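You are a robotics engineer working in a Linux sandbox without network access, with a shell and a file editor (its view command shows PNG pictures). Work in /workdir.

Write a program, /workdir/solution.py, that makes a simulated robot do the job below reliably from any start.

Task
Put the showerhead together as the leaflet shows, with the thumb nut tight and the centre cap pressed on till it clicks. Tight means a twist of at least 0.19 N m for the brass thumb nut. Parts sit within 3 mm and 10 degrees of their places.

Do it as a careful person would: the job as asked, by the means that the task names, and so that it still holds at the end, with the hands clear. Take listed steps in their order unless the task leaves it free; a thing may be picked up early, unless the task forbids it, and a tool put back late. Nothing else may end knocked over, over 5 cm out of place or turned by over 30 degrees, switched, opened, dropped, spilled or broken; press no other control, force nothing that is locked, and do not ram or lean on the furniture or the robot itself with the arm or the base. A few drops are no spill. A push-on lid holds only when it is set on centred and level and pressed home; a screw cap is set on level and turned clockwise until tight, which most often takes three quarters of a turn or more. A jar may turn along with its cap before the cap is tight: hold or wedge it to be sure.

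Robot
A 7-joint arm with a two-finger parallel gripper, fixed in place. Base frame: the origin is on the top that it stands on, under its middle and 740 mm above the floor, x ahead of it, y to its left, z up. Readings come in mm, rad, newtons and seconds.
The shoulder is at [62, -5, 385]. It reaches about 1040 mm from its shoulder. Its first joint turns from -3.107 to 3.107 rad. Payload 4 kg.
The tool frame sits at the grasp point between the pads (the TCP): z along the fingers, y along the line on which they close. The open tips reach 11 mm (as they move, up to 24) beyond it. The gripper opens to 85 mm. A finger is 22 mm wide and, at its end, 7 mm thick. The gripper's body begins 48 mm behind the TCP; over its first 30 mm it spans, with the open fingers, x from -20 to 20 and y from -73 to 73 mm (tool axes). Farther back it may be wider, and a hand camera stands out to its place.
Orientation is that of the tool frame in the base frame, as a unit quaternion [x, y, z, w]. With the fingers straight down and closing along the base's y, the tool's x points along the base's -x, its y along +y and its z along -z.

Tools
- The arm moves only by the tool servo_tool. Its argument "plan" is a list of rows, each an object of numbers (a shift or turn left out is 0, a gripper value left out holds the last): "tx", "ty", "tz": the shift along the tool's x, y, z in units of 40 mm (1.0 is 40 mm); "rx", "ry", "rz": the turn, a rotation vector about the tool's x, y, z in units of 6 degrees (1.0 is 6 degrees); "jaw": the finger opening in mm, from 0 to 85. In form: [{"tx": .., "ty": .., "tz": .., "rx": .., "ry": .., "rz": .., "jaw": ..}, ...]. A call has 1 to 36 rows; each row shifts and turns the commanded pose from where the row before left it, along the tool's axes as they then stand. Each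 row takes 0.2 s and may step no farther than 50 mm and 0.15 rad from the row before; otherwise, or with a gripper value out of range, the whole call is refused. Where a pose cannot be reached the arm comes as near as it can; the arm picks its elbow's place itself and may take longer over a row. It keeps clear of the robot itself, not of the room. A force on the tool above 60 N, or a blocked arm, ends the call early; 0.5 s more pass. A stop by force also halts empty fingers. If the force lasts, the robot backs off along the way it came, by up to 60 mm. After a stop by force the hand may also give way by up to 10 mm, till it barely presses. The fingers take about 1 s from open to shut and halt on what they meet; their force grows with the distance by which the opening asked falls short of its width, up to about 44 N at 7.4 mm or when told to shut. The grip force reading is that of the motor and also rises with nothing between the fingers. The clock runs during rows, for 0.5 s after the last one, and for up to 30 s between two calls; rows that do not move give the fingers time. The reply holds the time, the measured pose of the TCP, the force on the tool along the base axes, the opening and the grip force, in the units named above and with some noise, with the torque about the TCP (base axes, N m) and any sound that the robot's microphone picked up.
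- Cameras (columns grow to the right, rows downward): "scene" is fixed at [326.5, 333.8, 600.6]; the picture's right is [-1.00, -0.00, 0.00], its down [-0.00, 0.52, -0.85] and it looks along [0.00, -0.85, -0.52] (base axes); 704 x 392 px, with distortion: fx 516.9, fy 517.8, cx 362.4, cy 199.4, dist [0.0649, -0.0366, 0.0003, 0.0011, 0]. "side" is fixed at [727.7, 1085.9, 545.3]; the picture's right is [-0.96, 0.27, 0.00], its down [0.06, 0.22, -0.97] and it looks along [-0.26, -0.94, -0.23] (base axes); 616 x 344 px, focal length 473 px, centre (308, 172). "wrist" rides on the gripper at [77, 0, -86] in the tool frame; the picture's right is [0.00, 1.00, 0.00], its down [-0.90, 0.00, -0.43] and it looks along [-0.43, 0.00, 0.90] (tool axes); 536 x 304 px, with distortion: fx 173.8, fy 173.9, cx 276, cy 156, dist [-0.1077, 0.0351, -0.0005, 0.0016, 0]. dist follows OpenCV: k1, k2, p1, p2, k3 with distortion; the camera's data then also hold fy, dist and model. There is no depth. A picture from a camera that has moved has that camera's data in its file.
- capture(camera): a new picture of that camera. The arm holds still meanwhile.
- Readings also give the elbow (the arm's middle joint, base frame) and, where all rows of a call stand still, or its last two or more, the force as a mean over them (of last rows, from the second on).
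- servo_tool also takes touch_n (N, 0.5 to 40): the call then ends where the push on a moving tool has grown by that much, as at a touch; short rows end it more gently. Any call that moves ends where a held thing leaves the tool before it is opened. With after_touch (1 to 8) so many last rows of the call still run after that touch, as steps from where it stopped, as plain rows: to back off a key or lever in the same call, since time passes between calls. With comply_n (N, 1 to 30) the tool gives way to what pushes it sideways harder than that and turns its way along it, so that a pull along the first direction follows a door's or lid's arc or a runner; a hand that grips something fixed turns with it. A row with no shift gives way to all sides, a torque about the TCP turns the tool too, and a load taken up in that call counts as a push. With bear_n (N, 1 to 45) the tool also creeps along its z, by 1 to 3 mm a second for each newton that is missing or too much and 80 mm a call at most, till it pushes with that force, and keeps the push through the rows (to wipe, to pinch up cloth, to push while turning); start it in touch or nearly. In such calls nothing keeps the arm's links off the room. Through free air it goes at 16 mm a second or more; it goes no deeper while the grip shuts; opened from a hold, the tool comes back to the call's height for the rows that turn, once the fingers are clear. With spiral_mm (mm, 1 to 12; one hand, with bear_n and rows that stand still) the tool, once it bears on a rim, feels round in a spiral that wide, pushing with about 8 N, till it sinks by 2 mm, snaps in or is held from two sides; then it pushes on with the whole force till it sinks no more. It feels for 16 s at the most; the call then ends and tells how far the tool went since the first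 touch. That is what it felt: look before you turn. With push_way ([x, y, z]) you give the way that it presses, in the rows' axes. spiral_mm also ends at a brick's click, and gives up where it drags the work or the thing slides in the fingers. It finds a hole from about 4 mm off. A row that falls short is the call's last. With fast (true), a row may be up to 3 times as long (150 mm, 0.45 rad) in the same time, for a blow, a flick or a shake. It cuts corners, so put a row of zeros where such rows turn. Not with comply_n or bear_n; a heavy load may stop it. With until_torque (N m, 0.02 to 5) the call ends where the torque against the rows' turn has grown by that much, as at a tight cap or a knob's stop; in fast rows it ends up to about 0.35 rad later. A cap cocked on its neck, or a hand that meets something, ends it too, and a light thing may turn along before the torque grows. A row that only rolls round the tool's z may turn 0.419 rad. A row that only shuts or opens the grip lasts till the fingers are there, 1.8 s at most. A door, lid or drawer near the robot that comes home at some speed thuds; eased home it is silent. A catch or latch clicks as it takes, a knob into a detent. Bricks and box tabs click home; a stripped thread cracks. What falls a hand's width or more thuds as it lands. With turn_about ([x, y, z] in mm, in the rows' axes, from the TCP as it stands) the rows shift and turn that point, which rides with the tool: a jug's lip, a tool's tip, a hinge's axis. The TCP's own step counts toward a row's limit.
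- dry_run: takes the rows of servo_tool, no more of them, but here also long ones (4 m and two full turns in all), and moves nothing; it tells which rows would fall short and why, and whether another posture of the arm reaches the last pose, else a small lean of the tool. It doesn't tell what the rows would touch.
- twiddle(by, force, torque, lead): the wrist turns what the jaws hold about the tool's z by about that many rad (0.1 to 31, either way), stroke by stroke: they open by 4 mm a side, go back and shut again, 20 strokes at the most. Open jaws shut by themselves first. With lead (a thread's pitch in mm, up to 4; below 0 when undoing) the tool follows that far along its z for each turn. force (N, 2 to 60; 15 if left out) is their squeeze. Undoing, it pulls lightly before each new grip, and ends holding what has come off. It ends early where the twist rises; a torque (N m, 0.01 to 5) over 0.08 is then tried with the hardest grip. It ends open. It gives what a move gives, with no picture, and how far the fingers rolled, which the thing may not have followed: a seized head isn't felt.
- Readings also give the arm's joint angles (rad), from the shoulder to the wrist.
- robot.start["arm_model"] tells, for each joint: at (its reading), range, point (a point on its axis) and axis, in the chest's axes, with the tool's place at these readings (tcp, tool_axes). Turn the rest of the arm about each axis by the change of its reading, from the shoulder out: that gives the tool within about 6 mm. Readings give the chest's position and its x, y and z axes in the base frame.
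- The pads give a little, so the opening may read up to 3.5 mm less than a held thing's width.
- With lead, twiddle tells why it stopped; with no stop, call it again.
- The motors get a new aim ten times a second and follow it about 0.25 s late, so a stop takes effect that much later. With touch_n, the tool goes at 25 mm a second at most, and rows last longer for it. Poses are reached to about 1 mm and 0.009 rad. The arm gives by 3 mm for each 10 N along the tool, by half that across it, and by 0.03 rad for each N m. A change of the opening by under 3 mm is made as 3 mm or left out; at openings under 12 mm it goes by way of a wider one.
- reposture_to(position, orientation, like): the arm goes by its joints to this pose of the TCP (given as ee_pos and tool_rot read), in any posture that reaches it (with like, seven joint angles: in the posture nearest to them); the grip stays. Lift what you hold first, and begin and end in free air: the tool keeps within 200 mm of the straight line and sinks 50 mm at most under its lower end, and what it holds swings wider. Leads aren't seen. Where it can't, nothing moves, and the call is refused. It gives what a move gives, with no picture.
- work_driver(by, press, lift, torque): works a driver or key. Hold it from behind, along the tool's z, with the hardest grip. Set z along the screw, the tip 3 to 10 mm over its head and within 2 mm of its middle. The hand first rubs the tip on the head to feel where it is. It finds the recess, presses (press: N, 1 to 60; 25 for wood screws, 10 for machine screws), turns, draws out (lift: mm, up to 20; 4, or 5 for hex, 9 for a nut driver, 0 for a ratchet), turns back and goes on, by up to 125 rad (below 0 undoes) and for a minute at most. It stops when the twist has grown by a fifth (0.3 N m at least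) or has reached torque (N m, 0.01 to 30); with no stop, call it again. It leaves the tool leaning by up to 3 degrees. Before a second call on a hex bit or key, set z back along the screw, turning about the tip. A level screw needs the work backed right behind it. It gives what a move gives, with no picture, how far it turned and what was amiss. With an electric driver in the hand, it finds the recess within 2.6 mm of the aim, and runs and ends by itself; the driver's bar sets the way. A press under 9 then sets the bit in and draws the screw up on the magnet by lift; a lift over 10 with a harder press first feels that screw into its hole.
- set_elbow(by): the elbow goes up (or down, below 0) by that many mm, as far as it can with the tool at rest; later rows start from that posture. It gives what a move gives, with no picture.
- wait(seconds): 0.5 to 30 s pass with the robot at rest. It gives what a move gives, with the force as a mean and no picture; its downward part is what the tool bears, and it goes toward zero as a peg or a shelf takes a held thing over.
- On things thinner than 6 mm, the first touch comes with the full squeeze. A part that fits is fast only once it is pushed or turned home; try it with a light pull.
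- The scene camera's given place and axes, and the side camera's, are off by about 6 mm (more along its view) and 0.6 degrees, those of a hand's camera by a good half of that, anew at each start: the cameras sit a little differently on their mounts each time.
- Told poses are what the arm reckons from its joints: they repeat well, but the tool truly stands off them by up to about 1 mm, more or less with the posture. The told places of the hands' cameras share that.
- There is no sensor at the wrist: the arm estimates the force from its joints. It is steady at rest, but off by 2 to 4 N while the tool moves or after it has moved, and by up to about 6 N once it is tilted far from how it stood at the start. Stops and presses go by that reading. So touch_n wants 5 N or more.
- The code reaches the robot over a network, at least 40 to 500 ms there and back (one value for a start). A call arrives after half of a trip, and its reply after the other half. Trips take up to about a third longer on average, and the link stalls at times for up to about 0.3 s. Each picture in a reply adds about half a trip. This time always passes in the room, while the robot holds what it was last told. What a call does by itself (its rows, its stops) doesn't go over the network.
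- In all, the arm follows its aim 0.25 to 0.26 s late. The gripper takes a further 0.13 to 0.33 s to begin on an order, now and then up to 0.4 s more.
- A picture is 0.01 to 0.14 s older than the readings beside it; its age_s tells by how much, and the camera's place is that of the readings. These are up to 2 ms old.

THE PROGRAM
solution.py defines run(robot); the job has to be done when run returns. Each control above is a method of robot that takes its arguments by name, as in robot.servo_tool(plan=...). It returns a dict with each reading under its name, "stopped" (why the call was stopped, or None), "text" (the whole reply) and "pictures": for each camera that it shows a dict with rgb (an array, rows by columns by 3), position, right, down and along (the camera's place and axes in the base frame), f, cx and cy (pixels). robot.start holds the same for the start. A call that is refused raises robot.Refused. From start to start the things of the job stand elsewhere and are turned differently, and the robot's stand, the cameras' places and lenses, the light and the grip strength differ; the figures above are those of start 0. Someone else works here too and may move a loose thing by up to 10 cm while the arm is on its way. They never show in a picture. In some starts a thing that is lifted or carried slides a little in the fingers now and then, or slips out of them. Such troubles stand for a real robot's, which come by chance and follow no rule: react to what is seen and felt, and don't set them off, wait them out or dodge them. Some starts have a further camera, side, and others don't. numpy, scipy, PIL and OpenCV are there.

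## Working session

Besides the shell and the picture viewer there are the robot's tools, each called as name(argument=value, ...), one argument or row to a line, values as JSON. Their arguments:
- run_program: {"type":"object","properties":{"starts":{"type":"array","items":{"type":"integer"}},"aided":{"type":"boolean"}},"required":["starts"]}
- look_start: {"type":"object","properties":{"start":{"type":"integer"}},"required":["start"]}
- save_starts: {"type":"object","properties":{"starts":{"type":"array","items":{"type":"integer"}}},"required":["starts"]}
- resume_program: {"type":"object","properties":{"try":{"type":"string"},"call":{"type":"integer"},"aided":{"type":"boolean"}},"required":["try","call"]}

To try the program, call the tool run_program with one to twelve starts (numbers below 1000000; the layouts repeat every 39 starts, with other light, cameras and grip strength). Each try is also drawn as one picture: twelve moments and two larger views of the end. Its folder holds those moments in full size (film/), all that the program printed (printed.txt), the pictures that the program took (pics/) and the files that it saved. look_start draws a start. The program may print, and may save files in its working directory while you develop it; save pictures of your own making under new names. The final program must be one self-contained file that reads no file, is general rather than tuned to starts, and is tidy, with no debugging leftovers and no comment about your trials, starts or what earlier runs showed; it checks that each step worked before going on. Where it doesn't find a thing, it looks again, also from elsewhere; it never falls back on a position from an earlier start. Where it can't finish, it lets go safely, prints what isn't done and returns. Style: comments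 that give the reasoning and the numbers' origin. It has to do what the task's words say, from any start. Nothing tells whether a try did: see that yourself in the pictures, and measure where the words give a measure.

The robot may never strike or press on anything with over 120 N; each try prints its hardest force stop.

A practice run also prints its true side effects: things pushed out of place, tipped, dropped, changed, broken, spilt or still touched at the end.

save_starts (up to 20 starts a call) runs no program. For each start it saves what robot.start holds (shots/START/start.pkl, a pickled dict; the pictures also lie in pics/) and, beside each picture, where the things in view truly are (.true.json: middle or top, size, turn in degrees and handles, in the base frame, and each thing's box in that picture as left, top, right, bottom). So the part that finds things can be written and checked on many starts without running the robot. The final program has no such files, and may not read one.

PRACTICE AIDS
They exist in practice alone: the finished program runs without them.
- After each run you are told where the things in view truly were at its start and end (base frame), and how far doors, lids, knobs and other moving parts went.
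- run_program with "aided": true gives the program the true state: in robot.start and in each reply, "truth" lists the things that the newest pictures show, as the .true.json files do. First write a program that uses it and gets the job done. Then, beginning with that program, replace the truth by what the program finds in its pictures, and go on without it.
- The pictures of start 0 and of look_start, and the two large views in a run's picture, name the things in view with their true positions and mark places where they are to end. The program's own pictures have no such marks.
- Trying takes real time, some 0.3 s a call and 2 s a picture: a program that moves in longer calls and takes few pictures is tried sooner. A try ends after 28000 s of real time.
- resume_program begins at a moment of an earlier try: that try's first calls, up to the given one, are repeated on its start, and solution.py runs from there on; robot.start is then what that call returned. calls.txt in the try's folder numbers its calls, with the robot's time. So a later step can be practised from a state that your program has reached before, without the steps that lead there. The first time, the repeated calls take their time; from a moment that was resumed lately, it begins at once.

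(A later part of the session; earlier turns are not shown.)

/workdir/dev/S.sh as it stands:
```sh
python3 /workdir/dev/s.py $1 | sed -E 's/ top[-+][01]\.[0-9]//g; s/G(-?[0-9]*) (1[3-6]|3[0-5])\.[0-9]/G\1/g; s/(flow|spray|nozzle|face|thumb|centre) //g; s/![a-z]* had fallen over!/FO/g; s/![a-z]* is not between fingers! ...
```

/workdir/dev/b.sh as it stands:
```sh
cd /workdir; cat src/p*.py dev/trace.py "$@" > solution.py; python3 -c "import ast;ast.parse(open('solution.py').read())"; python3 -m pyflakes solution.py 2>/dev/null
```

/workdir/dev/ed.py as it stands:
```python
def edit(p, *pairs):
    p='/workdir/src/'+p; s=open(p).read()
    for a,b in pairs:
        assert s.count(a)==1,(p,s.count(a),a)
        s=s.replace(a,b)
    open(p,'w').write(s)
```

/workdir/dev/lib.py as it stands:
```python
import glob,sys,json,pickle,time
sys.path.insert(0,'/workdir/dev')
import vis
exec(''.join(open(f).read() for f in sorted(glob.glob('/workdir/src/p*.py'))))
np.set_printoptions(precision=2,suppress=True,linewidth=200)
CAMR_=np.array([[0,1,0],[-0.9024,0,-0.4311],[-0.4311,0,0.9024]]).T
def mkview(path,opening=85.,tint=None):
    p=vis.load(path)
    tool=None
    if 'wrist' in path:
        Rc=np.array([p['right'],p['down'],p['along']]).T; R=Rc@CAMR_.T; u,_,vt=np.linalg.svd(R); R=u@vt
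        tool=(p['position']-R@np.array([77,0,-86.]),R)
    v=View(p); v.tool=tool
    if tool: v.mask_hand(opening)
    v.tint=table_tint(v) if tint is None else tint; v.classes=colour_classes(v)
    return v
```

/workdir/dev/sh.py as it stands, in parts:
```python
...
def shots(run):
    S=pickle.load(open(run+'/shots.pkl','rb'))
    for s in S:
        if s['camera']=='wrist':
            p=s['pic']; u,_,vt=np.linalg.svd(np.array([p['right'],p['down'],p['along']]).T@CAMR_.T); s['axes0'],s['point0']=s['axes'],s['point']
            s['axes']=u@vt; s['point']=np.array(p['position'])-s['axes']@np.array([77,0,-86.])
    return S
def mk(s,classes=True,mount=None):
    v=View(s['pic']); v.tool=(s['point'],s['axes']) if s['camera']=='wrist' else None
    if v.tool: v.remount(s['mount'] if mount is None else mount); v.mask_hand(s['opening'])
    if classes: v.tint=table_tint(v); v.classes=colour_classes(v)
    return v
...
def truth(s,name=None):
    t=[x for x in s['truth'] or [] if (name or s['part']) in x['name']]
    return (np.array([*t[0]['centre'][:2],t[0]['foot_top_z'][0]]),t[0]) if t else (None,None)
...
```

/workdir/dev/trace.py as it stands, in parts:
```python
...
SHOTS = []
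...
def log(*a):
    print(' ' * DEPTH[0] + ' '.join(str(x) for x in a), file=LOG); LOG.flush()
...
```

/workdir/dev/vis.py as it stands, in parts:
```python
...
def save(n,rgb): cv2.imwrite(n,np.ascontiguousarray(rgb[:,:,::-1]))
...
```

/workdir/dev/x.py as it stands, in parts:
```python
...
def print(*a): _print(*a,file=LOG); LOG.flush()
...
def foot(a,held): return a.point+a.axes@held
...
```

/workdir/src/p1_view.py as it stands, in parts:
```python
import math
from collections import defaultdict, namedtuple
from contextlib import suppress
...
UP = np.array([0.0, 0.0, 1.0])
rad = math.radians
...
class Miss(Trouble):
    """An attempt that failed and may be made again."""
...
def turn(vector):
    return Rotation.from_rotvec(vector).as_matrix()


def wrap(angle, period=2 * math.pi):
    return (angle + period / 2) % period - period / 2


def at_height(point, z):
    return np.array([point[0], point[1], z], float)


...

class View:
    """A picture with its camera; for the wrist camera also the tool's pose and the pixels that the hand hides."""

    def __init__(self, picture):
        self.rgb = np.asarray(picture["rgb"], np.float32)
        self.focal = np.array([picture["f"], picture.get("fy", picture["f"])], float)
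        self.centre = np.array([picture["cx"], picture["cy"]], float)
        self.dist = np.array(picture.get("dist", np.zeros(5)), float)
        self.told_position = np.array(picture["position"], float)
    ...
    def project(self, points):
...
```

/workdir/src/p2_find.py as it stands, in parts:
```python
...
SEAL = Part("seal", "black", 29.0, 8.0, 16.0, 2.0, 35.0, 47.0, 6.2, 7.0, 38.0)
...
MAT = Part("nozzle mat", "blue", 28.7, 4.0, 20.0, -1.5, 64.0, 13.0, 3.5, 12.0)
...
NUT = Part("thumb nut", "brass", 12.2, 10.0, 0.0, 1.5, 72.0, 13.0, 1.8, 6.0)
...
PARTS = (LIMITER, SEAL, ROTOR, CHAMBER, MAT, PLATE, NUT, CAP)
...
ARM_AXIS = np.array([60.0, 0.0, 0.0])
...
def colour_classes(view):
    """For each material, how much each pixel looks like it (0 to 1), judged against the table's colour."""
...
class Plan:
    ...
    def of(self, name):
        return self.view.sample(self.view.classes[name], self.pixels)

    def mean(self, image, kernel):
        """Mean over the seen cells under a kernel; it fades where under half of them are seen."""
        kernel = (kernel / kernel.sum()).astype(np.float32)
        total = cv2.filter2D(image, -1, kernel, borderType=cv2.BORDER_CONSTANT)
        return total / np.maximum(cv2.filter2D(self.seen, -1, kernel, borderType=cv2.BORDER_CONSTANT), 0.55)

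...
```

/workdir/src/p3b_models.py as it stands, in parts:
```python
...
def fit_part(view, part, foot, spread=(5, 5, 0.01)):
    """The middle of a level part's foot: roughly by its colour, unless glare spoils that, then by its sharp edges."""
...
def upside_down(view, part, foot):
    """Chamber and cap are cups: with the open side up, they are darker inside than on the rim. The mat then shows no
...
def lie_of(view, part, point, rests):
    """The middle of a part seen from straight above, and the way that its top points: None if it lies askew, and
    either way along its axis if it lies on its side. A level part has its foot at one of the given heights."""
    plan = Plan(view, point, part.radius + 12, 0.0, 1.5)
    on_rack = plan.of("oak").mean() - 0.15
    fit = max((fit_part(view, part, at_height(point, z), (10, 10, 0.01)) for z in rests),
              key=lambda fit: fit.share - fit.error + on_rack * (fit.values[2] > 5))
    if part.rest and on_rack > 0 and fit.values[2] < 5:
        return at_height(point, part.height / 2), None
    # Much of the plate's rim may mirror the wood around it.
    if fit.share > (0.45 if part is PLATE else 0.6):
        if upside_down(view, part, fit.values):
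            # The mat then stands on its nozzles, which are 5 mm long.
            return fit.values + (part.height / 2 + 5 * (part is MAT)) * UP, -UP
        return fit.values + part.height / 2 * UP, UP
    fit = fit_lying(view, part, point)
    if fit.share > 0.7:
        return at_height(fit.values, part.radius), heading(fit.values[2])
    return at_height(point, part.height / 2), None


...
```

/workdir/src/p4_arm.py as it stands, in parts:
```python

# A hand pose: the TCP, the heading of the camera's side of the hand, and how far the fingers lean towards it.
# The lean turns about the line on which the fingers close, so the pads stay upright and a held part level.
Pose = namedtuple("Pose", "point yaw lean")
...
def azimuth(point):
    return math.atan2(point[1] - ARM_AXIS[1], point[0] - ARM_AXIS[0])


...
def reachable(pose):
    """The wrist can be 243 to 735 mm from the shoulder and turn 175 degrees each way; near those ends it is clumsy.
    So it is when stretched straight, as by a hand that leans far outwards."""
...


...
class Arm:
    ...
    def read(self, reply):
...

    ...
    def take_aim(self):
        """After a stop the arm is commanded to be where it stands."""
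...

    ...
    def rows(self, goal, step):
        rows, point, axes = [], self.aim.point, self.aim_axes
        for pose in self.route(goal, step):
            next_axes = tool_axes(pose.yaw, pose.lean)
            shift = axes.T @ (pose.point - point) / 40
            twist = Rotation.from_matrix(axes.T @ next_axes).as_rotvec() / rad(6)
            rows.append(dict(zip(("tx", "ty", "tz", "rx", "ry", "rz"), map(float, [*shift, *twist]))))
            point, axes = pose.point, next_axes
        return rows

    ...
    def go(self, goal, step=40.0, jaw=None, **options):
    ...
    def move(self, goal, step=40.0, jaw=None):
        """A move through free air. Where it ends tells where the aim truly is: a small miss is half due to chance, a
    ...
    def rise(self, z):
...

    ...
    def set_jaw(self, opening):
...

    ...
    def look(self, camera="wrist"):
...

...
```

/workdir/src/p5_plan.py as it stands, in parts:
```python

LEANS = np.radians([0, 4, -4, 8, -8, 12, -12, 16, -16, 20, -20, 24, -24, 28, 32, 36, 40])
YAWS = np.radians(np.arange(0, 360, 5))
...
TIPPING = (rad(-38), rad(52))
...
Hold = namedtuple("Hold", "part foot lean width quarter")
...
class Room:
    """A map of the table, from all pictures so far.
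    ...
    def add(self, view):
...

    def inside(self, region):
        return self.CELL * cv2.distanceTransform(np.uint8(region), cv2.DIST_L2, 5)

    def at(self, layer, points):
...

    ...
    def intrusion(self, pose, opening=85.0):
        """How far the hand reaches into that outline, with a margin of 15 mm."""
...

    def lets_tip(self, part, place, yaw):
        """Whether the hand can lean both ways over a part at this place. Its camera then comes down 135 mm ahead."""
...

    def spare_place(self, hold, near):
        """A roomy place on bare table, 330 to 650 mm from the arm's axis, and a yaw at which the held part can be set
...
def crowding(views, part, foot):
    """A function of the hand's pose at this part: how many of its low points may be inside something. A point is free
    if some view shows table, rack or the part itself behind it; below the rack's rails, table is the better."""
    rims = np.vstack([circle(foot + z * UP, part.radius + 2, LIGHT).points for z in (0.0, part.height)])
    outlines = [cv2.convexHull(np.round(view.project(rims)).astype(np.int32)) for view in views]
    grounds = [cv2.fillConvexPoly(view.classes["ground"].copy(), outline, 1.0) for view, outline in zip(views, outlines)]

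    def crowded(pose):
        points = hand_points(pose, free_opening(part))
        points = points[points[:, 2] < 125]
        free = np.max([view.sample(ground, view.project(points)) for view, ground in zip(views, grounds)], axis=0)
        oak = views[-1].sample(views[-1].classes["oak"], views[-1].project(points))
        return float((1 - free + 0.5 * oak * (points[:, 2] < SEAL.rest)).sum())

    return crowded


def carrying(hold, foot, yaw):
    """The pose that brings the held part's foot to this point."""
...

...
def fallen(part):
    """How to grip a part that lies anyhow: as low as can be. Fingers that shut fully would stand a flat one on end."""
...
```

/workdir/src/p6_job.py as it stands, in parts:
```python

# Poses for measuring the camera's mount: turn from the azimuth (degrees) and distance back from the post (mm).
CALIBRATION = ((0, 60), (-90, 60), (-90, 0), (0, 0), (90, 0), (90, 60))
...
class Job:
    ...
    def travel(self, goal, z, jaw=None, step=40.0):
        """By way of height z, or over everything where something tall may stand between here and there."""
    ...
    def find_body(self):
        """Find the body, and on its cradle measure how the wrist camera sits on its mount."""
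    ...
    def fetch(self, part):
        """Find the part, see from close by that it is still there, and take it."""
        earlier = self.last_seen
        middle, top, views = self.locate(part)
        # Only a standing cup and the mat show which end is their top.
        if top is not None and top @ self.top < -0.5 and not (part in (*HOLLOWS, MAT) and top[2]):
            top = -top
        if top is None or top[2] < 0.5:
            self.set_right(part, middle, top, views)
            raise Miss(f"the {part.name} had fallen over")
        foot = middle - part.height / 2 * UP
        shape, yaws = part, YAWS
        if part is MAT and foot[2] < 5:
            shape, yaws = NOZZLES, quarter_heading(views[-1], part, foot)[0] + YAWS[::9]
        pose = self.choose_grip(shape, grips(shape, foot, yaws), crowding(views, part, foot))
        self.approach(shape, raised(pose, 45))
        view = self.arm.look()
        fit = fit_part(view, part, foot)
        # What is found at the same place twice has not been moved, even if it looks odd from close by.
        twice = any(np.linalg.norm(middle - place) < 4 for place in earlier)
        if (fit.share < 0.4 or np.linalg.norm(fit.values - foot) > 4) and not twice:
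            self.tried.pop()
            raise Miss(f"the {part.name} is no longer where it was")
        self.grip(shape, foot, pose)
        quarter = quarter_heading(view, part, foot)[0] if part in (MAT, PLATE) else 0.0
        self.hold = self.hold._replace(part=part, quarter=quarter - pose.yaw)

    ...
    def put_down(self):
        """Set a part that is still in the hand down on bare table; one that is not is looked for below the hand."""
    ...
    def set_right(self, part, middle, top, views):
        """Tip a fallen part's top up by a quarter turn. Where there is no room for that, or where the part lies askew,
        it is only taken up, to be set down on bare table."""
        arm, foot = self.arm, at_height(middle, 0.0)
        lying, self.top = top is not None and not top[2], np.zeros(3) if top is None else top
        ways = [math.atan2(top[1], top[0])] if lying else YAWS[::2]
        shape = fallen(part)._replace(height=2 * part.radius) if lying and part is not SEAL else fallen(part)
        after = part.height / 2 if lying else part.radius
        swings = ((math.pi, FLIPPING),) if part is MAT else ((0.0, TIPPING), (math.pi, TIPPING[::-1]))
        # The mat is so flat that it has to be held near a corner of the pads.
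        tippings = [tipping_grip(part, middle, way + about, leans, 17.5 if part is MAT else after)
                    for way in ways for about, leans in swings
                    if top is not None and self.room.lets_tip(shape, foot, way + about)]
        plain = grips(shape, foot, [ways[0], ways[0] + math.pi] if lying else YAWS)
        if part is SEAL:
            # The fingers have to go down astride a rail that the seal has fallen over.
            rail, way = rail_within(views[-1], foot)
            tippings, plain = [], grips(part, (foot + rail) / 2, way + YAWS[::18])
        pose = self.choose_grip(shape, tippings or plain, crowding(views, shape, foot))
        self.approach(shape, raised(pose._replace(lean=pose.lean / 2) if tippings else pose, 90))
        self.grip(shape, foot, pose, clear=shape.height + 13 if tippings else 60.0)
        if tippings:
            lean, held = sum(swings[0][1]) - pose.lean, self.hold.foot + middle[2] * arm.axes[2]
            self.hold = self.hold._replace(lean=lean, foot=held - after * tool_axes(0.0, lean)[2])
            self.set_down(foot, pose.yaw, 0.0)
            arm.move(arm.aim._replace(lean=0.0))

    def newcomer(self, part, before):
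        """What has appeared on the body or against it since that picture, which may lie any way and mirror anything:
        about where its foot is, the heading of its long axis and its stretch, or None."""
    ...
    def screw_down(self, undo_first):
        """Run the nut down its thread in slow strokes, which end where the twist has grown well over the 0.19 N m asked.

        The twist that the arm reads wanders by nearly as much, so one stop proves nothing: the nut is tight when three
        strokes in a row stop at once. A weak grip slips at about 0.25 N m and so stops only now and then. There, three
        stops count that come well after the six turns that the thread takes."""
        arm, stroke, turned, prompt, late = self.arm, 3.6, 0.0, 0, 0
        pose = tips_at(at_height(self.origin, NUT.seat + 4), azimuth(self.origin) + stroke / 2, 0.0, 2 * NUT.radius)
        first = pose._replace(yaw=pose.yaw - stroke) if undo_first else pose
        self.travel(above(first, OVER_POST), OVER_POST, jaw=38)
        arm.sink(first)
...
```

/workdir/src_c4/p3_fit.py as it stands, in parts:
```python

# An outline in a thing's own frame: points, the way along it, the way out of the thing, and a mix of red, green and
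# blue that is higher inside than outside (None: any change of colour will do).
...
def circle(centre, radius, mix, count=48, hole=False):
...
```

```bash
cd /workdir && grep -l "lets_tip" dev/*.py; cat > dev/t52.py <<'E'
exec(open('/workdir/dev/sh.py').read())
run,k1=sys.argv[1],int(sys.argv[2])
S=shots('/workdir/runs/'+run)
room=Room(); tints=[]
for s in S[:k1+1]:
    if s['camera']=='wrist' and (s['stack'] or [0])[-1] in ('close_in','locate','fit','find_body'):
        v=mk(s); tints.append(v.tint); v.tint=np.median(tints,axis=0); v.classes=colour_classes(v); room.add(v)
f,t=truth(S[k1]); print(f)
part=fallen(MAT)
for yaw in YAWS[::2]:
    poses=[Pose(at_height(f,40.),yaw,l) for l in TIPPING]
    x, y = np.meshgrid(np.arange(-150, 151, 5.0), np.arange(-part.radius - 35, part.radius + 36, 5.0))
    strip = np.stack([x, y, 0 * x], -1)[np.hypot(x, y) > part.radius + 20]
    print(round(math.degrees(wrap(yaw-azimuth(f)))),[reachable(p) for p in poses],[room.intrusion(p,70) for p in poses], room.at(room.bare, at_height(f,0) + strip @ turn(UP * yaw).T).min())
im=np.uint8(np.dstack([room.bare*255,room.ground*120,(room.depths>0)*255]))
c=np.round((f[:2]+room.HALF)/5).astype(int); cv2.circle(im,tuple(map(int,c)),30,(0,255,0),1)
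vis.save('/workdir/dev/o.png',cv2.resize(im,None,fx=2,fy=2,interpolation=cv2.INTER_NEAREST))
E
python3 dev/t52.py 049_start19 72; grep "> set_down" runs/049_start19/log.txt
```

```text
dev/t41.py
dev/t47.py
[ 561. -342.    0.]
34 [np.False_, False] [39.9844970703125, 0.0] 1.0
44 [np.False_, False] [57.0, 0.0] 1.0
54 [np.False_, False] [67.9844970703125, 0.0] 1.0
64 [np.True_, np.True_] [77.99999237060547, 0.0] 1.0
74 [np.True_, np.True_] [74.9844970703125, 0.0] 1.0
84 [np.True_, np.True_] [77.99999237060547, 0.0] 1.0
94 [np.True_, np.True_] [74.9844970703125, 0.0] 1.0
104 [np.True_, np.False_] [70.99999237060547, 0.0] 1.0
114 [np.True_, np.False_] [57.0, 0.0] 1.0
124 [np.True_, np.False_] [36.0, 0.0] 1.0
134 [np.True_, np.False_] [8.0, 0.0] 1.0
144 [np.True_, np.False_] [0.0, 0.0] 1.0
154 [np.False_, np.False_] [0.0, 0.0] 1.0
164 [np.False_, np.False_] [0.0, 0.0] 1.0
174 [np.False_, np.False_] [0.0, 0.0] 1.0
-176 [np.False_, np.False_] [0.0, 0.0] 1.0
-166 [np.False_, np.False_] [0.0, 0.0] 1.0
-156 [np.False_, np.False_] [0.0, 39.9844970703125] 1.0
-146 [np.True_, np.False_] [0.0, 70.99999237060547] 1.0
-136 [np.True_, np.False_] [0.0, 95.98448944091797] 1.0
-126 [np.True_, np.False_] [0.0, 112.99998474121094] 0.7704289
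-116 [np.True_, np.False_] [0.0, 119.99998474121094] 0.760826
-106 [np.True_, np.False_] [0.0, 119.99998474121094] 1.0
-96 [np.True_, np.True_] [0.0, 123.98448181152344] 1.0
-86 [np.True_, np.True_] [0.0, 119.99998474121094] 1.0
-76 [np.True_, np.True_] [0.0, 109.98448181152344] 0.76377624
-66 [np.True_, np.True_] [0.0, 91.99998474121094] 1.0
-56 [np.False_, False] [0.0, 67.9844970703125] 1.0
-46 [np.False_, False] [0.0, 39.9844970703125] 1.0
-36 [np.False_, False] [0.0, 1.0] 1.0
-26 [np.False_, False] [0.0, 0.0] 1.0
-16 [np.False_, False] [0.0, 0.0] 1.0
-6 [np.False_, False] [0.0, 0.0] 1.0
4 [np.False_, False] [0.0, 0.0] 1.0
14 [np.False_, False] [0.0, 0.0] 1.0
24 [np.False_, False] [8.0, 0.0] 1.0
   > set_down [ 440. -400.    0.] 0.67 140.00 
   > set_down [ 440. -400.    0.] 0.67 140.00 
  > set_down [ 560. -340.    0.] 0.89 140.00 
```

View /workdir/dev/o.png

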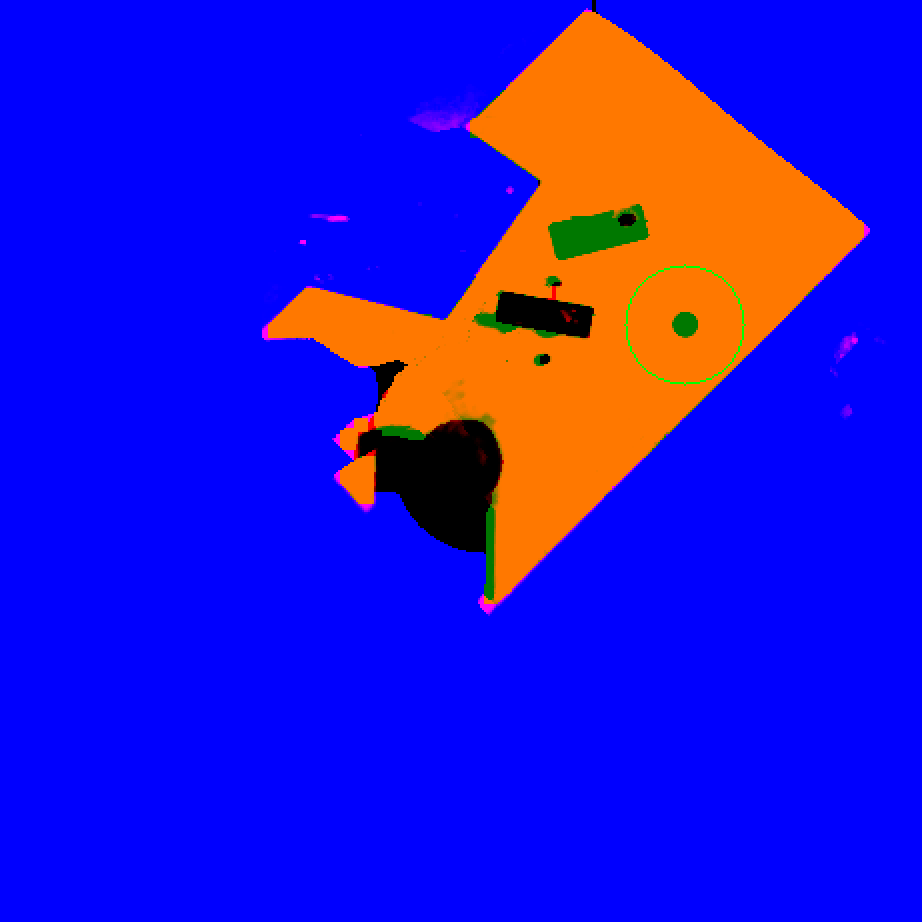

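```bash
cd /workdir && cat >> dev/t52.py <<'E'
for x in range(-300,700,30):
    for y in range(-800,300,30):
        p=np.array([x,y,0.])
        if room.at(room.bare,p)<0.5: continue
        ok=[round(math.degrees(wrap(yaw-azimuth(p)))) for yaw in YAWS[::2] if room.lets_tip(part,p,yaw)]
        if ok: print(p,round(np.linalg.norm(p-ARM_AXIS)),room.at(room.inside(room.bare>0.5),p),ok)
print(room.spare_place(Hold(part,np.array([0,0,20.]),0.,52,0),np.array([440,-400,100.])))
E
python3 dev/t52.py 049_start19 72 | tail -n +38
```

```text
[  30. -260.    0.] 262 82.95349 [-73]
[  30. -230.    0.] 232 88.937996 [-93, -83, -63]
[  30. -200.    0.] 202 95.0 [-81, -71, -61]
[  60. -200.    0.] 200 73.98449 [-70]
[  60. -170.    0.] 170 60.0 [-70]
[  90. -200.    0.] 202 54.922493 [-79, -69]
[  90. -170.    0.] 173 64.92249 [-70]
[ 120. -170.    0.] 180 80.98449 [71, -69]
[ 150. -170.    0.] 192 79.90699 [62, 72, 82, -78]
[ 180. -170.    0.] 208 71.968994 [65, 75]
[ 180. -140.    0.] 184 101.968994 [69, 79, -81]
[ 210. -230.    0.] 275 10.984499 [67]
[ 210. -140.    0.] 205 100.9845 [63, 73]
[ 210. -110.    0.] 186 130.9845 [66, 76]
[ 420. -380.    0.] 523 87.95349 [117, -63]
[ 420. -350.    0.] 502 87.95349 [114]
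[ 420. -320.    0.] 482 94.875984 [112]
[ 420. -290.    0.] 462 104.922485 [119]
[ 450. -350.    0.] 524 80.9845 [112, 122]
[ 450. -320.    0.] 504 82.9535 [119]
(array([ 440., -370.,    0.]), 1.2350630196901764)
```

```bash
cd /workdir && python3 - <<'E'
exec(open('dev/ed.py').read())
edit('p3b_models.py',
('''    on_rack = plan.of("oak").mean() - 0.15
    fit = max((fit_part(view, part, at_height(point, z), (10, 10, 0.01)) for z in rests),
              key=lambda fit: fit.share - fit.error + on_rack * (fit.values[2] > 5))
    if part.rest and on_rack > 0 and fit.values[2] < 5:''',
'''    on_rack = plan.of("oak").mean() - 0.15
    # Upside down, the mat stands on its nozzles, which are 5 mm long.
    fit = max((fit_part(view, part, at_height(point, z), (10, 10, 0.01)) for z in {*rests, 5.0 * (part is MAT)}),
              key=lambda fit: fit.share - fit.error + on_rack * (fit.values[2] > 10))
    if part.rest and on_rack > 0 and fit.values[2] < 10:'''),
('''        if upside_down(view, part, fit.values):
            # The mat then stands on its nozzles, which are 5 mm long.
            return fit.values + (part.height / 2 + 5 * (part is MAT)) * UP, -UP
        return fit.values + part.height / 2 * UP, UP
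''','''        return fit.values + part.height / 2 * UP, -UP if upside_down(view, part, fit.values) else UP
'''))
edit('p5_plan.py',
('''    def inside(self, region):''','''    def vacate(self, place, radius):
        self.bare[np.linalg.norm(self.points - place, axis=-1) < radius] = 1.0

    def inside(self, region):'''))
edit('p6_job.py',
('''if lying else YAWS[::2]
        shape = fallen(part)._replace(height=2 * part.radius) if lying and part is not SEAL else fallen(part)
''','''if lying else YAWS
        shape = fallen(part) if top is None or part is SEAL else part._replace(
            depth=1.0, height=2 * part.radius if lying else part.height)
'''),
('''            arm.move(arm.aim._replace(lean=0.0))
''','''            arm.move(arm.aim._replace(lean=0.0))
        elif top is not None:
            self.room.vacate(foot, part.radius + 15)
'''),
("if part is MAT and foot[2] < 5:","if part is MAT and foot[2] < 2.5:"))
E
cat > dev/x_flip.py <<'E'


# ---------------- practice: let parts fall upside down on bare table
import random
_bring = Job.bring
DROPS = {}; DONE = set()
_set_right = Job.set_right
def set_right(self, part, middle, top, views):
    if top is not None and top[2] < -0.5: DONE.add(part)
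    return _set_right(self, part, middle, top, views)
Job.set_right = set_right
ATTEMPTS = 24
def bring(self):
    part, arm = self.hold.part, self.arm
    if part not in FLIP: return _bring(self)
    if DROPS.get(part):
        arm.rise(120); arm.look(); t = [x for x in SHOTS[-1]['truth'] if part.name in x['name']]
        print(part.name, 'grips', len(self.tried), 'tilt', t and t[0]['tilt'], flush=True)
        if t and t[0]['tilt'] > 150: DONE.add(part)
        if part in DONE or DROPS[part] >= (4 if part is NUT else 1): return _bring(self)
    DROPS[part] = DROPS.get(part, 0) + 1
    place, yaw = self.room.spare_place(self.hold, arm.point)
    self.travel(carrying(self.hold, at_height(place, 200), yaw), 200)
    start = arm.aim
    arm.go(start._replace(lean=start.lean + rad(FLIP[part]), point=at_height(start.point, 215)))
    arm.set_jaw(2 * part.radius + 10)
    arm.go(start); arm.take_aim()
    log('DROP', part.name, arm.point); self.tried = [arm.aim.yaw]
    arm.reports += 'left the tool'
    raise Miss('dropped on purpose')
Job.bring = bring
FLIP = {MAT: 120, NUT: 120}
E
sh dev/b.sh dev/x_flip.py
```

```text
(no output)
```

run_program(
  starts=[16,19,22,28],
  aided=true,
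)

```text
start 16: the program crashed; ended at 468 s after 262 calls; force stops 0; side effects: none; picture: runs/050_start16/film.png
truly, at the start (base frame, mm): green flow limiter middle [470.0, -485.0, 10.0], turned -84.0 degrees; black seal middle [250.0, -551.0, 20.0], turned 140.0 degrees; orange rotor middle [431.0, -525.0, 5.0], turned -139.0 degrees; white spray chamber middle [158.0, -283.0, 11.0], turned -164.0 degrees; blue nozzle mat middle [310.0, -601.0, 25.0], turned 160.0 degrees; chrome face plate middle [370.0, -650.0, 22.0], turned 125.0 degrees; brass thumb nut middle [62.0, -290.0, 5.0], turned -121.0 degrees; white centre cap middle [239.0, -199.0, 7.0], turned 177.0 degrees; leaflet middle [51.0, -635.0, 133.0], turned 139.0 degrees
truly, at the end (base frame, mm): green flow limiter middle [233.0, -391.0, 41.0], turned 168.0 degrees; black seal middle [248.0, -389.0, 39.0], turned -125.0 degrees; orange rotor middle [248.0, -389.0, 55.0], turned -149.0 degrees; white spray chamber middle [248.0, -389.0, 53.0], turned 160.0 degrees; blue nozzle mat middle [248.0, -389.0, 68.0], turned -170.0 degrees; chrome face plate middle [248.0, -389.0, 70.0], turned 101.0 degrees; brass thumb nut middle [-226.0, -316.0, 5.0], turned 115.0 degrees; white centre cap middle [239.0, -199.0, 7.0], turned 177.0 degrees; leaflet middle [51.0, -635.0, 133.0], turned 139.0 degrees; kitchen roll middle [-431.0, -290.0, 115.0], turned 135.0 degrees
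nozzle mat grips 2 tilt 0
nozzle mat grips 4 tilt 0
Stopped: row 1 steps farther than a row can; nothing moved. Not fitted: thumb nut, centre cap.
The hand could not be withdrawn: row 1 steps farther than a row can; nothing moved.
Traceback (most recent call last):
  File "solution.py", line 1571, in run
    job = CTX['job']; job.look_at(job.origin + 60 * UP, LOW, (-20, 3)); log('END', job.origin, job.yaw, job.arm.mount, job.arm.skew)
                      ~~~~~~~~~~~^^^^^^^^^^^^^^^^^^^^^^^^^^^^^^^^^^^^^
  File "solution.py", line 1038, in look_at
    self.travel(pose, z, jaw=85)
    ~~~~~~~~~~~^^^^^^^^^^^^^^^^^
  File "solution.py", line 1022, in travel
    arm.travel(goal, z, jaw, step)
    ~~~~~~~~~~^^^^^^^^^^^^^^^^^^^^
  File "solution.py", line 729, in travel
    self.move(goal, step, jaw)
    ~~~~~~~~~^^^^^^^^^^^^^^^^^
  File "solution.py", line 708, in move
    if not self.go(goal, step, jaw):
           ~~~~~~~^^^^^^^^^^^^^^^^^
  File "solution.py", line 697, in go
    if not self.servo(rows, **options):
           ~~~~~~~~~~^^^^^^^^^^^^^^^^^
  File "solution.py", line 687, in servo
    self.read(self.robot.servo_tool(plan=rows[first:first + 36], **options))
              ~~~~~~~~~~~~~~~~~~~~~^^^^^^^^^^^^^^^^^^^^^^^^^^^^^^^^^^^^^^^^
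  File "solution.py", line 1546, in call
    l = getattr(s.r, name)(**k); s.n += 1
Refused: row 1 steps farther than a row can; nothing moved

start 19: the program ran to its end; ended at 858 s after 464 calls; force stops 0; side effects: none; picture: runs/050_start19/film.png
truly, at the start (base frame, mm): green flow limiter middle [544.0, -431.0, 10.0], turned 114.0 degrees; black seal middle [265.0, -551.0, 20.0], turned 165.0 degrees; orange rotor middle [560.0, -612.0, 5.0], turned 64.0 degrees; white spray chamber middle [333.0, -243.0, 11.0], turned 19.0 degrees; blue nozzle mat middle [340.0, -571.0, 25.0], turned -175.0 degrees; chrome face plate middle [416.0, -591.0, 22.0], turned 150.0 degrees; brass thumb nut middle [211.0, -256.0, 5.0], turned 81.0 degrees; white centre cap middle [243.0, -442.0, 7.0], turned -173.0 degrees; leaflet middle [6.0, -579.0, 133.0], turned 125.0 degrees; oak peg board middle [340.0, -571.0, 13.0], turned 165.0 degrees
truly, at the end (base frame, mm): green flow limiter middle [268.0, -356.0, 41.0], turned -13.0 degrees; black seal middle [283.0, -354.0, 39.0], turned -115.0 degrees; orange rotor middle [283.0, -354.0, 55.0], turned 28.0 degrees; white spray chamber middle [284.0, -353.0, 53.0], turned 3.0 degrees; blue nozzle mat middle [283.0, -353.0, 68.0], turned 100.0 degrees; chrome face plate middle [283.0, -353.0, 70.0], turned -170.0 degrees; brass thumb nut middle [283.0, -353.0, 77.0], turned -26.0 degrees; white centre cap middle [283.0, -353.0, 90.0], turned -165.0 degrees; oak peg board middle [345.0, -571.0, 13.0], turned 164.0 degrees; leaflet middle [6.0, -579.0, 133.0], turned 125.0 degrees
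nozzle mat grips 2 tilt 0
thumb nut grips 3 tilt 180
thumb nut grips 6 tilt 0
The showerhead is put together.

start 22: the program crashed; ended at 673 s after 378 calls; force stops 0; side effects: none; picture: runs/050_start22/film.png
truly, at the start (base frame, mm): green flow limiter middle [139.0, -577.0, 10.0], turned 124.0 degrees; black seal middle [162.0, -667.0, 20.0], turned 136.0 degrees; orange rotor middle [149.0, -362.0, 5.0], turned -142.0 degrees; white spray chamber middle [-43.0, -402.0, 11.0], turned 63.0 degrees; blue nozzle mat middle [219.0, -721.0, 25.0], turned 156.0 degrees; chrome face plate middle [275.0, -775.0, 22.0], turned 121.0 degrees; brass thumb nut middle [32.0, -377.0, 5.0], turned 31.0 degrees; white centre cap middle [33.0, -308.0, 7.0], turned 14.0 degrees; leaflet middle [-109.0, -699.0, 133.0], turned 126.0 degrees
truly, at the end (base frame, mm): green flow limiter middle [161.0, -463.0, 41.0], turned 114.0 degrees; black seal middle [177.0, -459.0, 39.0], turned -119.0 degrees; orange rotor middle [177.0, -460.0, 55.0], turned 173.0 degrees; white spray chamber middle [177.0, -459.0, 53.0], turned 92.0 degrees; blue nozzle mat middle [177.0, -460.0, 68.0], turned -174.0 degrees; chrome face plate middle [177.0, -460.0, 70.0], turned 99.0 degrees; brass thumb nut middle [-269.0, -312.0, 5.0], turned -7.0 degrees; white centre cap middle [33.0, -308.0, 7.0], turned 14.0 degrees; kitchen roll middle [-502.0, -361.0, 115.0], turned 135.0 degrees; leaflet middle [-109.0, -699.0, 133.0], turned 126.0 degrees
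nozzle mat grips 3 tilt 1
thumb nut grips 5 tilt 0
Stopped: row 1 steps farther than a row can; nothing moved. Not fitted: thumb nut, centre cap.
The hand could not be withdrawn: row 1 steps farther than a row can; nothing moved.
Traceback (most recent call last):
  File "solution.py", line 1571, in run
    job = CTX['job']; job.look_at(job.origin + 60 * UP, LOW, (-20, 3)); log('END', job.origin, job.yaw, job.arm.mount, job.arm.skew)
                      ~~~~~~~~~~~^^^^^^^^^^^^^^^^^^^^^^^^^^^^^^^^^^^^^
  File "solution.py", line 1038, in look_at
    self.travel(pose, z, jaw=85)
    ~~~~~~~~~~~^^^^^^^^^^^^^^^^^
  File "solution.py", line 1022, in travel
    arm.travel(goal, z, jaw, step)
    ~~~~~~~~~~^^^^^^^^^^^^^^^^^^^^
  File "solution.py", line 729, in travel
    self.move(goal, step, jaw)
    ~~~~~~~~~^^^^^^^^^^^^^^^^^
  File "solution.py", line 708, in move
    if not self.go(goal, step, jaw):
           ~~~~~~~^^^^^^^^^^^^^^^^^
  File "solution.py", line 697, in go
    if not self.servo(rows, **options):
           ~~~~~~~~~~^^^^^^^^^^^^^^^^^
  File "solution.py", line 687, in servo
    self.read(self.robot.servo_tool(plan=rows[first:first + 36], **options))
              ~~~~~~~~~~~~~~~~~~~~~^^^^^^^^^^^^^^^^^^^^^^^^^^^^^^^^^^^^^^^^
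  File "solution.py", line 1546, in call
    l = getattr(s.r, name)(**k); s.n += 1
Refused: row 1 steps farther than a row can; nothing moved

start 28: the program ran to its end; ended at 1137 s after 581 calls; force stops 0; side effects: none; picture: runs/050_start28/film.png
truly, at the start (base frame, mm): green flow limiter middle [253.0, -300.0, 10.0], turned -87.0 degrees; black seal middle [340.0, -461.0, 20.0], turned 110.0 degrees; orange rotor middle [197.0, -339.0, 5.0], turned -64.0 degrees; white spray chamber middle [66.0, -271.0, 11.0], turned -61.0 degrees; blue nozzle mat middle [366.0, -535.0, 25.0], turned 130.0 degrees; chrome face plate middle [393.0, -608.0, 22.0], turned 95.0 degrees; brass thumb nut middle [132.0, -525.0, 5.0], turned -20.0 degrees; white centre cap middle [81.0, -509.0, 7.0], turned 120.0 degrees; leaflet middle [56.0, -705.0, 133.0], turned 129.0 degrees
truly, at the end (base frame, mm): green flow limiter middle [197.0, -427.0, 41.0], turned 157.0 degrees; black seal middle [212.0, -425.0, 39.0], turned -134.0 degrees; orange rotor middle [212.0, -424.0, 55.0], turned -104.0 degrees; white spray chamber middle [212.0, -425.0, 53.0], turned -41.0 degrees; blue nozzle mat middle [212.0, -424.0, 68.0], turned 101.0 degrees; chrome face plate middle [212.0, -424.0, 70.0], turned 99.0 degrees; brass thumb nut middle [212.0, -424.0, 78.0], turned 135.0 degrees; white centre cap middle [212.0, -424.0, 90.0], turned 123.0 degrees; oak peg board middle [366.0, -535.0, 13.0], turned 110.0 degrees; leaflet middle [56.0, -705.0, 133.0], turned 129.0 degrees
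nozzle mat grips 2 tilt 0
thumb nut grips 2 tilt 0
thumb nut grips 3 tilt 180
thumb nut grips 7 tilt 0
The showerhead is put together.
```

```bash
cd /workdir && sh dev/S.sh 050 1500; tail -42 runs/050_start16/log.txt | head -22| cut -c1-250; grep -B14 -m1 "Refused" runs/050_start22/log.txt | cut -c1-250
```

```text
== 050_start16 ^^
Refused: row 1 steps farther than a row can; nothing moved
   limi: G 32.2 | seal: G 37.1 | roto: G 50.3 | cham: G 43.2 | mat: G 36.2 <thud> LEFT#130 G 87.3 !mat slipped out! top+10.6 top+10.6 top+10.3 G 79.2 G 73.7 LEFT#206 !mat slipped out! | plat: G4 67.9 | nut: G <thud> !'row 1 steps farther than a row can; nothing moved! !'row 1 steps farther than a row can; nothing moved! CRASH
== 050_start19 mat grips 2 tilt 0
nut grips 3 tilt 180
nut grips 6 tilt 0
The showerhead is put together.
   limi: G 32.5 | seal: G 37.6 | roto: G16 MOVED G32 49.9 | cham: G 42.8 | mat: G <thud> G8 85.4 86.4 62.0 | plat: G 69.4 | nut: G <thud> G NB G 72.6 !nut is upside down! G-38 1.1 FO G-38 FO G 79.2 screwT | cap: G <snap> 83.0 79.7
== 050_start22 ^^
Refused: row 1 steps farther than a row can; nothing moved
   limi: G 32.7 | seal: G 36.6 | roto: G 50.0 | cham: G 52.8 53.3 43.0 | mat: G4 <thud> G36 LEFT#160 NB G32 86.3 86.1 85.2 85.3 68.7 69.6 68.6 68.5 70.2 68.5 69.6 69.9 68.4 68.3 68.3 70.1 68.0 68.6 68.3 top+5.0 | plat: G20 69.0 | nut: G <thud> G FO G G-38 FO G <thud> !'row 1 steps farther than a row can; nothing moved! !'row 1 steps farther than a row can; nothing moved! CRASH
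== 050_start28 mat grips 2 tilt 0
nut grips 2 tilt 0
nut grips 3 tilt 180
nut grips 7 tilt 0
The showerhead is put together.
   limi: G 32.5 | seal: G 37.3 | roto: G 49.7 | cham: G-4 43.1 | mat: G <thud> G-4 68.1 68.3 67.8 68.8 68.4 68.2 62.2 | plat: G 67.9 | nut: G <thud> G <thud> G-20 G 73.4 !nut is upside down! G G-38 FO G-38 FO G 79.2 screwT | cap: REPOS G <snap> 82.8 81.9
   #254 t454 servo3 [  61.72 -290.83   40.16] F [-0.5  0.  -0.7] Tz -0.22 w 25.6 g 43.7 J3 -0.07 J7 0.24 e663 {'touch_n': 25.0}  foot 14.8
 #255 t456 servo6 [  61.72 -290.23  200.46] F [-0.4  0.3 -1.4] Tz -0.2 w 25.6 g 44.2 J3 0.51 J7 0.00 e780   
 #256 t460 servo13 [-100.68 -340.33  225.06] F [ 0.   0.3 -1.3] Tz 0.06 w 25.6 g 43.8 J3 0.96 J7 -0.86 e741   
 #257 t464 servo17 [ -94.18 -344.53  224.06] F [1.4 1.7 0.7] Tz -0.19 w 25.6 g 43.5 J3 1.22 J7 -2.08 e189  ['the wrist leant on something, up to 69 N', 'hardest press of base, trunk or arm so far: 66 N', 'stops so far: 1', 'stopped in row 17: the arm
 #258 t466 servo3 [ -94.18 -343.83  223.76] F [1.8 0.6 0.9] Tz -0.36 w 34.4 g 0.0 J3 1.22 J7 -2.08 e189  ['the wrist leant on something, up to 17 N', 'heard: thud', 'hardest press of base, trunk or arm so far: 66 N', 'stops so far: 1'] 
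!  fit Refused('row 1 steps farther than a row can; nothing moved')
> put_down 
 > release 
  #259 t468 servo3 [ -94.28 -343.73  223.76] F [1.7 0.6 0.9] Tz -0.36 w 44.4 g 0.0 J3 1.22 J7 -2.08 e189  ['hardest press of base, trunk or arm so far: 66 N', 'stops so far: 1'] 
 !  release Refused('row 1 steps farther than a row can; nothing moved')
!  put_down Refused('row 1 steps farther than a row can; nothing moved')
Traceback (most recent call last):
  File "solution.py", line 1571, in run
    job = CTX['job']; job.look_at(job.origin + 60 * UP, LOW, (-20, 3)); log('END', job.origin, job.yaw, job.arm.mount, job.arm.skew)
                      ~~~~~~~~~~~^^^^^^^^^^^^^^^^^^^^^^^^^^^^^^^^^^^^^
  File "solution.py", line 1038, in look_at
    self.travel(pose, z, jaw=85)
    ~~~~~~~~~~~^^^^^^^^^^^^^^^^^
  File "solution.py", line 1022, in travel
    arm.travel(goal, z, jaw, step)
    ~~~~~~~~~~^^^^^^^^^^^^^^^^^^^^
  File "solution.py", line 729, in travel
  #363 t650 servo2 [-100.91 -310.32   70.88] F [ 2.1 -0.4 -0.2] Tz -0.06 w 37.6 g 0.0 J3 0.22 J7 0.56 e687   
!  fit Refused('row 1 steps farther than a row can; nothing moved')
```

```bash
cd /workdir && cat > dev/x_from.py <<'E'


# ---------------- practice: go on from a given part
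def _run(robot):
    job = Job(robot); job.find_body()
    for part in PARTS[FIRST:LAST]:
        try: job.fit(part); print('fitted', part.name)
        except Trouble as e: print('TROUBLE', e)
    job.put_down()
FIRST, LAST = 4, 5
E
sh dev/b.sh dev/x_from.py; for s in 16 19 22; do grep -n "shot.*tilt 180" runs/049_start$s/log.txt | head -2; done; grep -n "capture" runs/049_start16/calls.txt | sed -n 36,42p
```

```text
390:   #195 shot37 wrist truth [ 469. -460.    0.] yaw 166.0 tilt 180
395:   #197 shot38 wrist truth [ 469. -460.    0.] yaw 166.0 tilt 180
404:   #210 shot37 wrist truth [ 444. -402.    0.] yaw -91.0 tilt 180
409:   #212 shot38 wrist truth [ 444. -402.    0.] yaw -91.0 tilt 180
445:   #222 shot40 wrist truth [ 349. -492.    0.] yaw 126.0 tilt 180
450:   #224 shot41 wrist truth [ 349. -492.    0.] yaw 126.0 tilt 180
175:175 320.4 s capture
177:177 323.0 s capture
195:195 359.2 s capture
197:197 362.1 s capture
199:199 364.4 s capture
215:215 404.2 s capture
217:217 407.2 s capture
```

resume_program(
  try="runs/049_start16",
  call=195,
  aided=true,
)

```text
start 16: the program ran to its end; ended at 516 s after 90 calls; force stops 0; side effects: none; picture: runs/051_start16/film.png
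truly, at the start (base frame, mm): green flow limiter middle [470.0, -485.0, 10.0], turned -84.0 degrees; black seal middle [250.0, -551.0, 20.0], turned 140.0 degrees; orange rotor middle [431.0, -525.0, 5.0], turned -139.0 degrees; white spray chamber middle [158.0, -283.0, 11.0], turned -164.0 degrees; blue nozzle mat middle [310.0, -601.0, 25.0], turned 160.0 degrees; chrome face plate middle [370.0, -650.0, 22.0], turned 125.0 degrees; brass thumb nut middle [62.0, -290.0, 5.0], turned -121.0 degrees; white centre cap middle [239.0, -199.0, 7.0], turned 177.0 degrees; leaflet middle [51.0, -635.0, 133.0], turned 139.0 degrees
truly, at the end (base frame, mm): green flow limiter middle [232.0, -391.0, 41.0], turned 152.0 degrees; black seal middle [248.0, -389.0, 39.0], turned 161.0 degrees; orange rotor middle [248.0, -389.0, 55.0], turned -149.0 degrees; white spray chamber middle [247.0, -389.0, 53.0], turned 161.0 degrees; blue nozzle mat middle [248.0, -389.0, 68.0], turned 100.0 degrees; chrome face plate middle [370.0, -642.0, 26.0], turned 124.0 degrees; brass thumb nut middle [62.0, -290.0, 5.0], turned -121.0 degrees; white centre cap middle [239.0, -199.0, 7.0], turned 177.0 degrees; oak peg board middle [307.0, -591.0, 13.0], turned 140.0 degrees; leaflet middle [51.0, -635.0, 133.0], turned 139.0 degrees
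fitted nozzle mat
```

resume_program(
  try="runs/049_start19",
  call=210,
  aided=true,
)

```text
start 19: the program ran to its end; ended at 490 s after 69 calls; force stops 0; side effects: none; picture: runs/052_start19/film.png
truly, at the start (base frame, mm): green flow limiter middle [544.0, -431.0, 10.0], turned 114.0 degrees; black seal middle [265.0, -551.0, 20.0], turned 165.0 degrees; orange rotor middle [560.0, -612.0, 5.0], turned 64.0 degrees; white spray chamber middle [333.0, -243.0, 11.0], turned 19.0 degrees; blue nozzle mat middle [340.0, -571.0, 25.0], turned -175.0 degrees; chrome face plate middle [416.0, -591.0, 22.0], turned 150.0 degrees; brass thumb nut middle [211.0, -256.0, 5.0], turned 81.0 degrees; white centre cap middle [243.0, -442.0, 7.0], turned -173.0 degrees; leaflet middle [6.0, -579.0, 133.0], turned 125.0 degrees; oak peg board middle [340.0, -571.0, 13.0], turned 165.0 degrees
truly, at the end (base frame, mm): green flow limiter middle [267.0, -356.0, 41.0], turned -13.0 degrees; black seal middle [283.0, -353.0, 39.0], turned -114.0 degrees; orange rotor middle [283.0, -353.0, 55.0], turned 50.0 degrees; white spray chamber middle [283.0, -353.0, 53.0], turned 4.0 degrees; blue nozzle mat middle [283.0, -353.0, 68.0], turned -78.0 degrees; chrome face plate middle [424.0, -590.0, 22.0], turned 150.0 degrees; brass thumb nut middle [211.0, -256.0, 5.0], turned 81.0 degrees; white centre cap middle [242.0, -446.0, 7.0], turned 174.0 degrees; oak peg board middle [349.0, -570.0, 13.0], turned 165.0 degrees; leaflet middle [6.0, -579.0, 133.0], turned 125.0 degrees
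fitted nozzle mat
```

resume_program(
  try="runs/049_start22",
  call=222,
  aided=true,
)

```text
start 22: the program ran to its end; ended at 549 s after 71 calls; force stops 0; side effects: none; picture: runs/053_start22/film.png
truly, at the start (base frame, mm): green flow limiter middle [139.0, -577.0, 10.0], turned 124.0 degrees; black seal middle [162.0, -667.0, 20.0], turned 136.0 degrees; orange rotor middle [149.0, -362.0, 5.0], turned -142.0 degrees; white spray chamber middle [-43.0, -402.0, 11.0], turned 63.0 degrees; blue nozzle mat middle [219.0, -721.0, 25.0], turned 156.0 degrees; chrome face plate middle [275.0, -775.0, 22.0], turned 121.0 degrees; brass thumb nut middle [32.0, -377.0, 5.0], turned 31.0 degrees; white centre cap middle [33.0, -308.0, 7.0], turned 14.0 degrees; leaflet middle [-109.0, -699.0, 133.0], turned 126.0 degrees
truly, at the end (base frame, mm): green flow limiter middle [161.0, -462.0, 41.0], turned 111.0 degrees; black seal middle [177.0, -460.0, 39.0], turned -118.0 degrees; orange rotor middle [177.0, -459.0, 55.0], turned 173.0 degrees; white spray chamber middle [177.0, -460.0, 53.0], turned 93.0 degrees; blue nozzle mat middle [177.0, -460.0, 68.0], turned 100.0 degrees; chrome face plate middle [276.0, -785.0, 22.0], turned 116.0 degrees; brass thumb nut middle [32.0, -377.0, 5.0], turned 31.0 degrees; white centre cap middle [33.0, -308.0, 7.0], turned 14.0 degrees; oak peg board middle [225.0, -727.0, 13.0], turned 131.0 degrees; leaflet middle [-109.0, -699.0, 133.0], turned 126.0 degrees
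fitted nozzle mat
```

```bash
cd /workdir && for r in 051 052 053; do sh dev/S.sh $r 1500; done
```

```text
== 051_start16 fitted mat
   mat: G52 11.3 FO G52 1.9 FO G 12.4 87.4 !mat slipped out!
== 052_start19 fitted mat
   mat: G52 2.3 FO G 86.6 85.5 62.0
== 053_start22 fitted mat
   mat: G52 FO G 89.2 89.2 73.6 LEFT#58 !mat slipped out!
```

```bash
cd /workdir && python3 - <<'E'
exec(open('dev/ed.py').read())
edit('p4_arm.py',
('''            rows.append(dict(zip(("tx", "ty", "tz", "rx", "ry", "rz"), map(float, [*shift, *twist]))))
''','''            # A hand that was stopped askew needs more than one row to come straight; a row may turn 0.15 rad.
            pieces = 1 + int(np.linalg.norm(twist) * rad(6) / 0.145)
            rows += [dict(zip(("tx", "ty", "tz", "rx", "ry", "rz"), (np.r_[shift, twist] / pieces).tolist()))] * pieces
'''))
E
awk 'length>120{print FILENAME": "FNR": "length": "$0}' src/p*.py; python3 -m pyflakes --version; python3 -m pycodestyle --version
```

```text
src/p5_plan.py: 164: 121:     grounds = [cv2.fillConvexPoly(view.classes["ground"].copy(), outline, 1.0) for view, outline in zip(views, outlines)]
src/p6_job.py: 202: 121:         """Take the part and lift it gently. One that is astray may rest on something; it is taken all the same, but then
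src/p6_job.py: 444: 121:         """Run the nut down its thread in slow strokes, which end where the twist has grown well over the 0.19 N m asked.
python3.13: No module named pyflakes
python3.13: No module named pycodestyle
```

```bash
cd /workdir && python3 - <<'E'
exec(open('dev/ed.py').read())
edit('p1_view.py',
('''import math
from collections''','''"""Put the showerhead together in the leaflet's order: limiter, seal, rotor, chamber, mat, plate, thumb nut, cap.

The body is found first, and the wrist camera is calibrated on its cradle. Each part is then spotted by its colour,
measured from close above by fitting its outline, gripped, and threaded down the post by touch. The finger tips feel
how high it stands before the next one is fetched. A part that has been moved or has fallen is looked for anew and,
if need be, set right. Lengths are in mm, angles in rad and forces in N; places are in the base frame, table at z = 0.
"""
import math
from collections'''),
('''class View:''','''# ======== Pictures, and spotting things in them

class View:'''))
edit('p3_fit.py',
('''# An outline in a thing's own frame''','''# ======== Measuring things by their outlines

# An outline in a thing's own frame'''))
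edit('p4_arm.py',
('''# A hand pose: the TCP''','''# ======== Moving the arm

# A hand pose: the TCP'''))
edit('p5_plan.py',
('''LEANS = np.radians(''','''# ======== Choosing where the hand goes

LEANS = np.radians('''),
('''    outlines = [cv2.convexHull(np.round(view.project(rims)).astype(np.int32)) for view in views]
    grounds = [cv2.fillConvexPoly(view.classes["ground"].copy(), outline, 1.0) for view, outline in zip(views, outlines)]
''','''    hulls = [cv2.convexHull(np.round(view.project(rims)).astype(np.int32)) for view in views]
    grounds = [cv2.fillConvexPoly(view.classes["ground"].copy(), hull, 1.0) for view, hull in zip(views, hulls)]
'''))
edit('p6_job.py',
('''# Poses for measuring the camera's mount''','''# ======== The job

# Poses for measuring the camera's mount'''),
('''        """Take the part and lift it gently. One that is astray may rest on something; it is taken all the same, but then
        it is not known how it sits in the fingers."""''','''        """Take the part and lift it gently. One that is astray may rest on something; it is taken all the same, but
        then it is not known how it sits in the fingers."""'''),
('''        """Run the nut down its thread in slow strokes, which end where the twist has grown well over the 0.19 N m asked.
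''','''        """Run the nut down its thread in slow strokes, which end where the twist has grown past the 0.19 N m asked.
'''))
E
awk 'length>120{print FILENAME": "FNR": "length": "$0}' src/p*.py; sh dev/b.sh; cat dev/nut.sh
```

```text
for r in /workdir/runs/$1*; do if grep -aq "until_torque" $r/log.txt 2>/dev/null; then echo -n "$(basename $r) g=$(grep -a until_torque $r/log.txt | head -1 | sed -E 's/.* g ([0-9.]*).*/\1/') "; grep -a "until_torque" $r/log.txt | sed -E "s/.*until_torque': ([0-9.]*)\}(.*)/\2/; s/.*stopped in row /R/; s/: the .*//; s/^[^R].*$/-/; s/^$/-/" | tr '\n' ' ' | cut -c1-300; echo; fi; done
```

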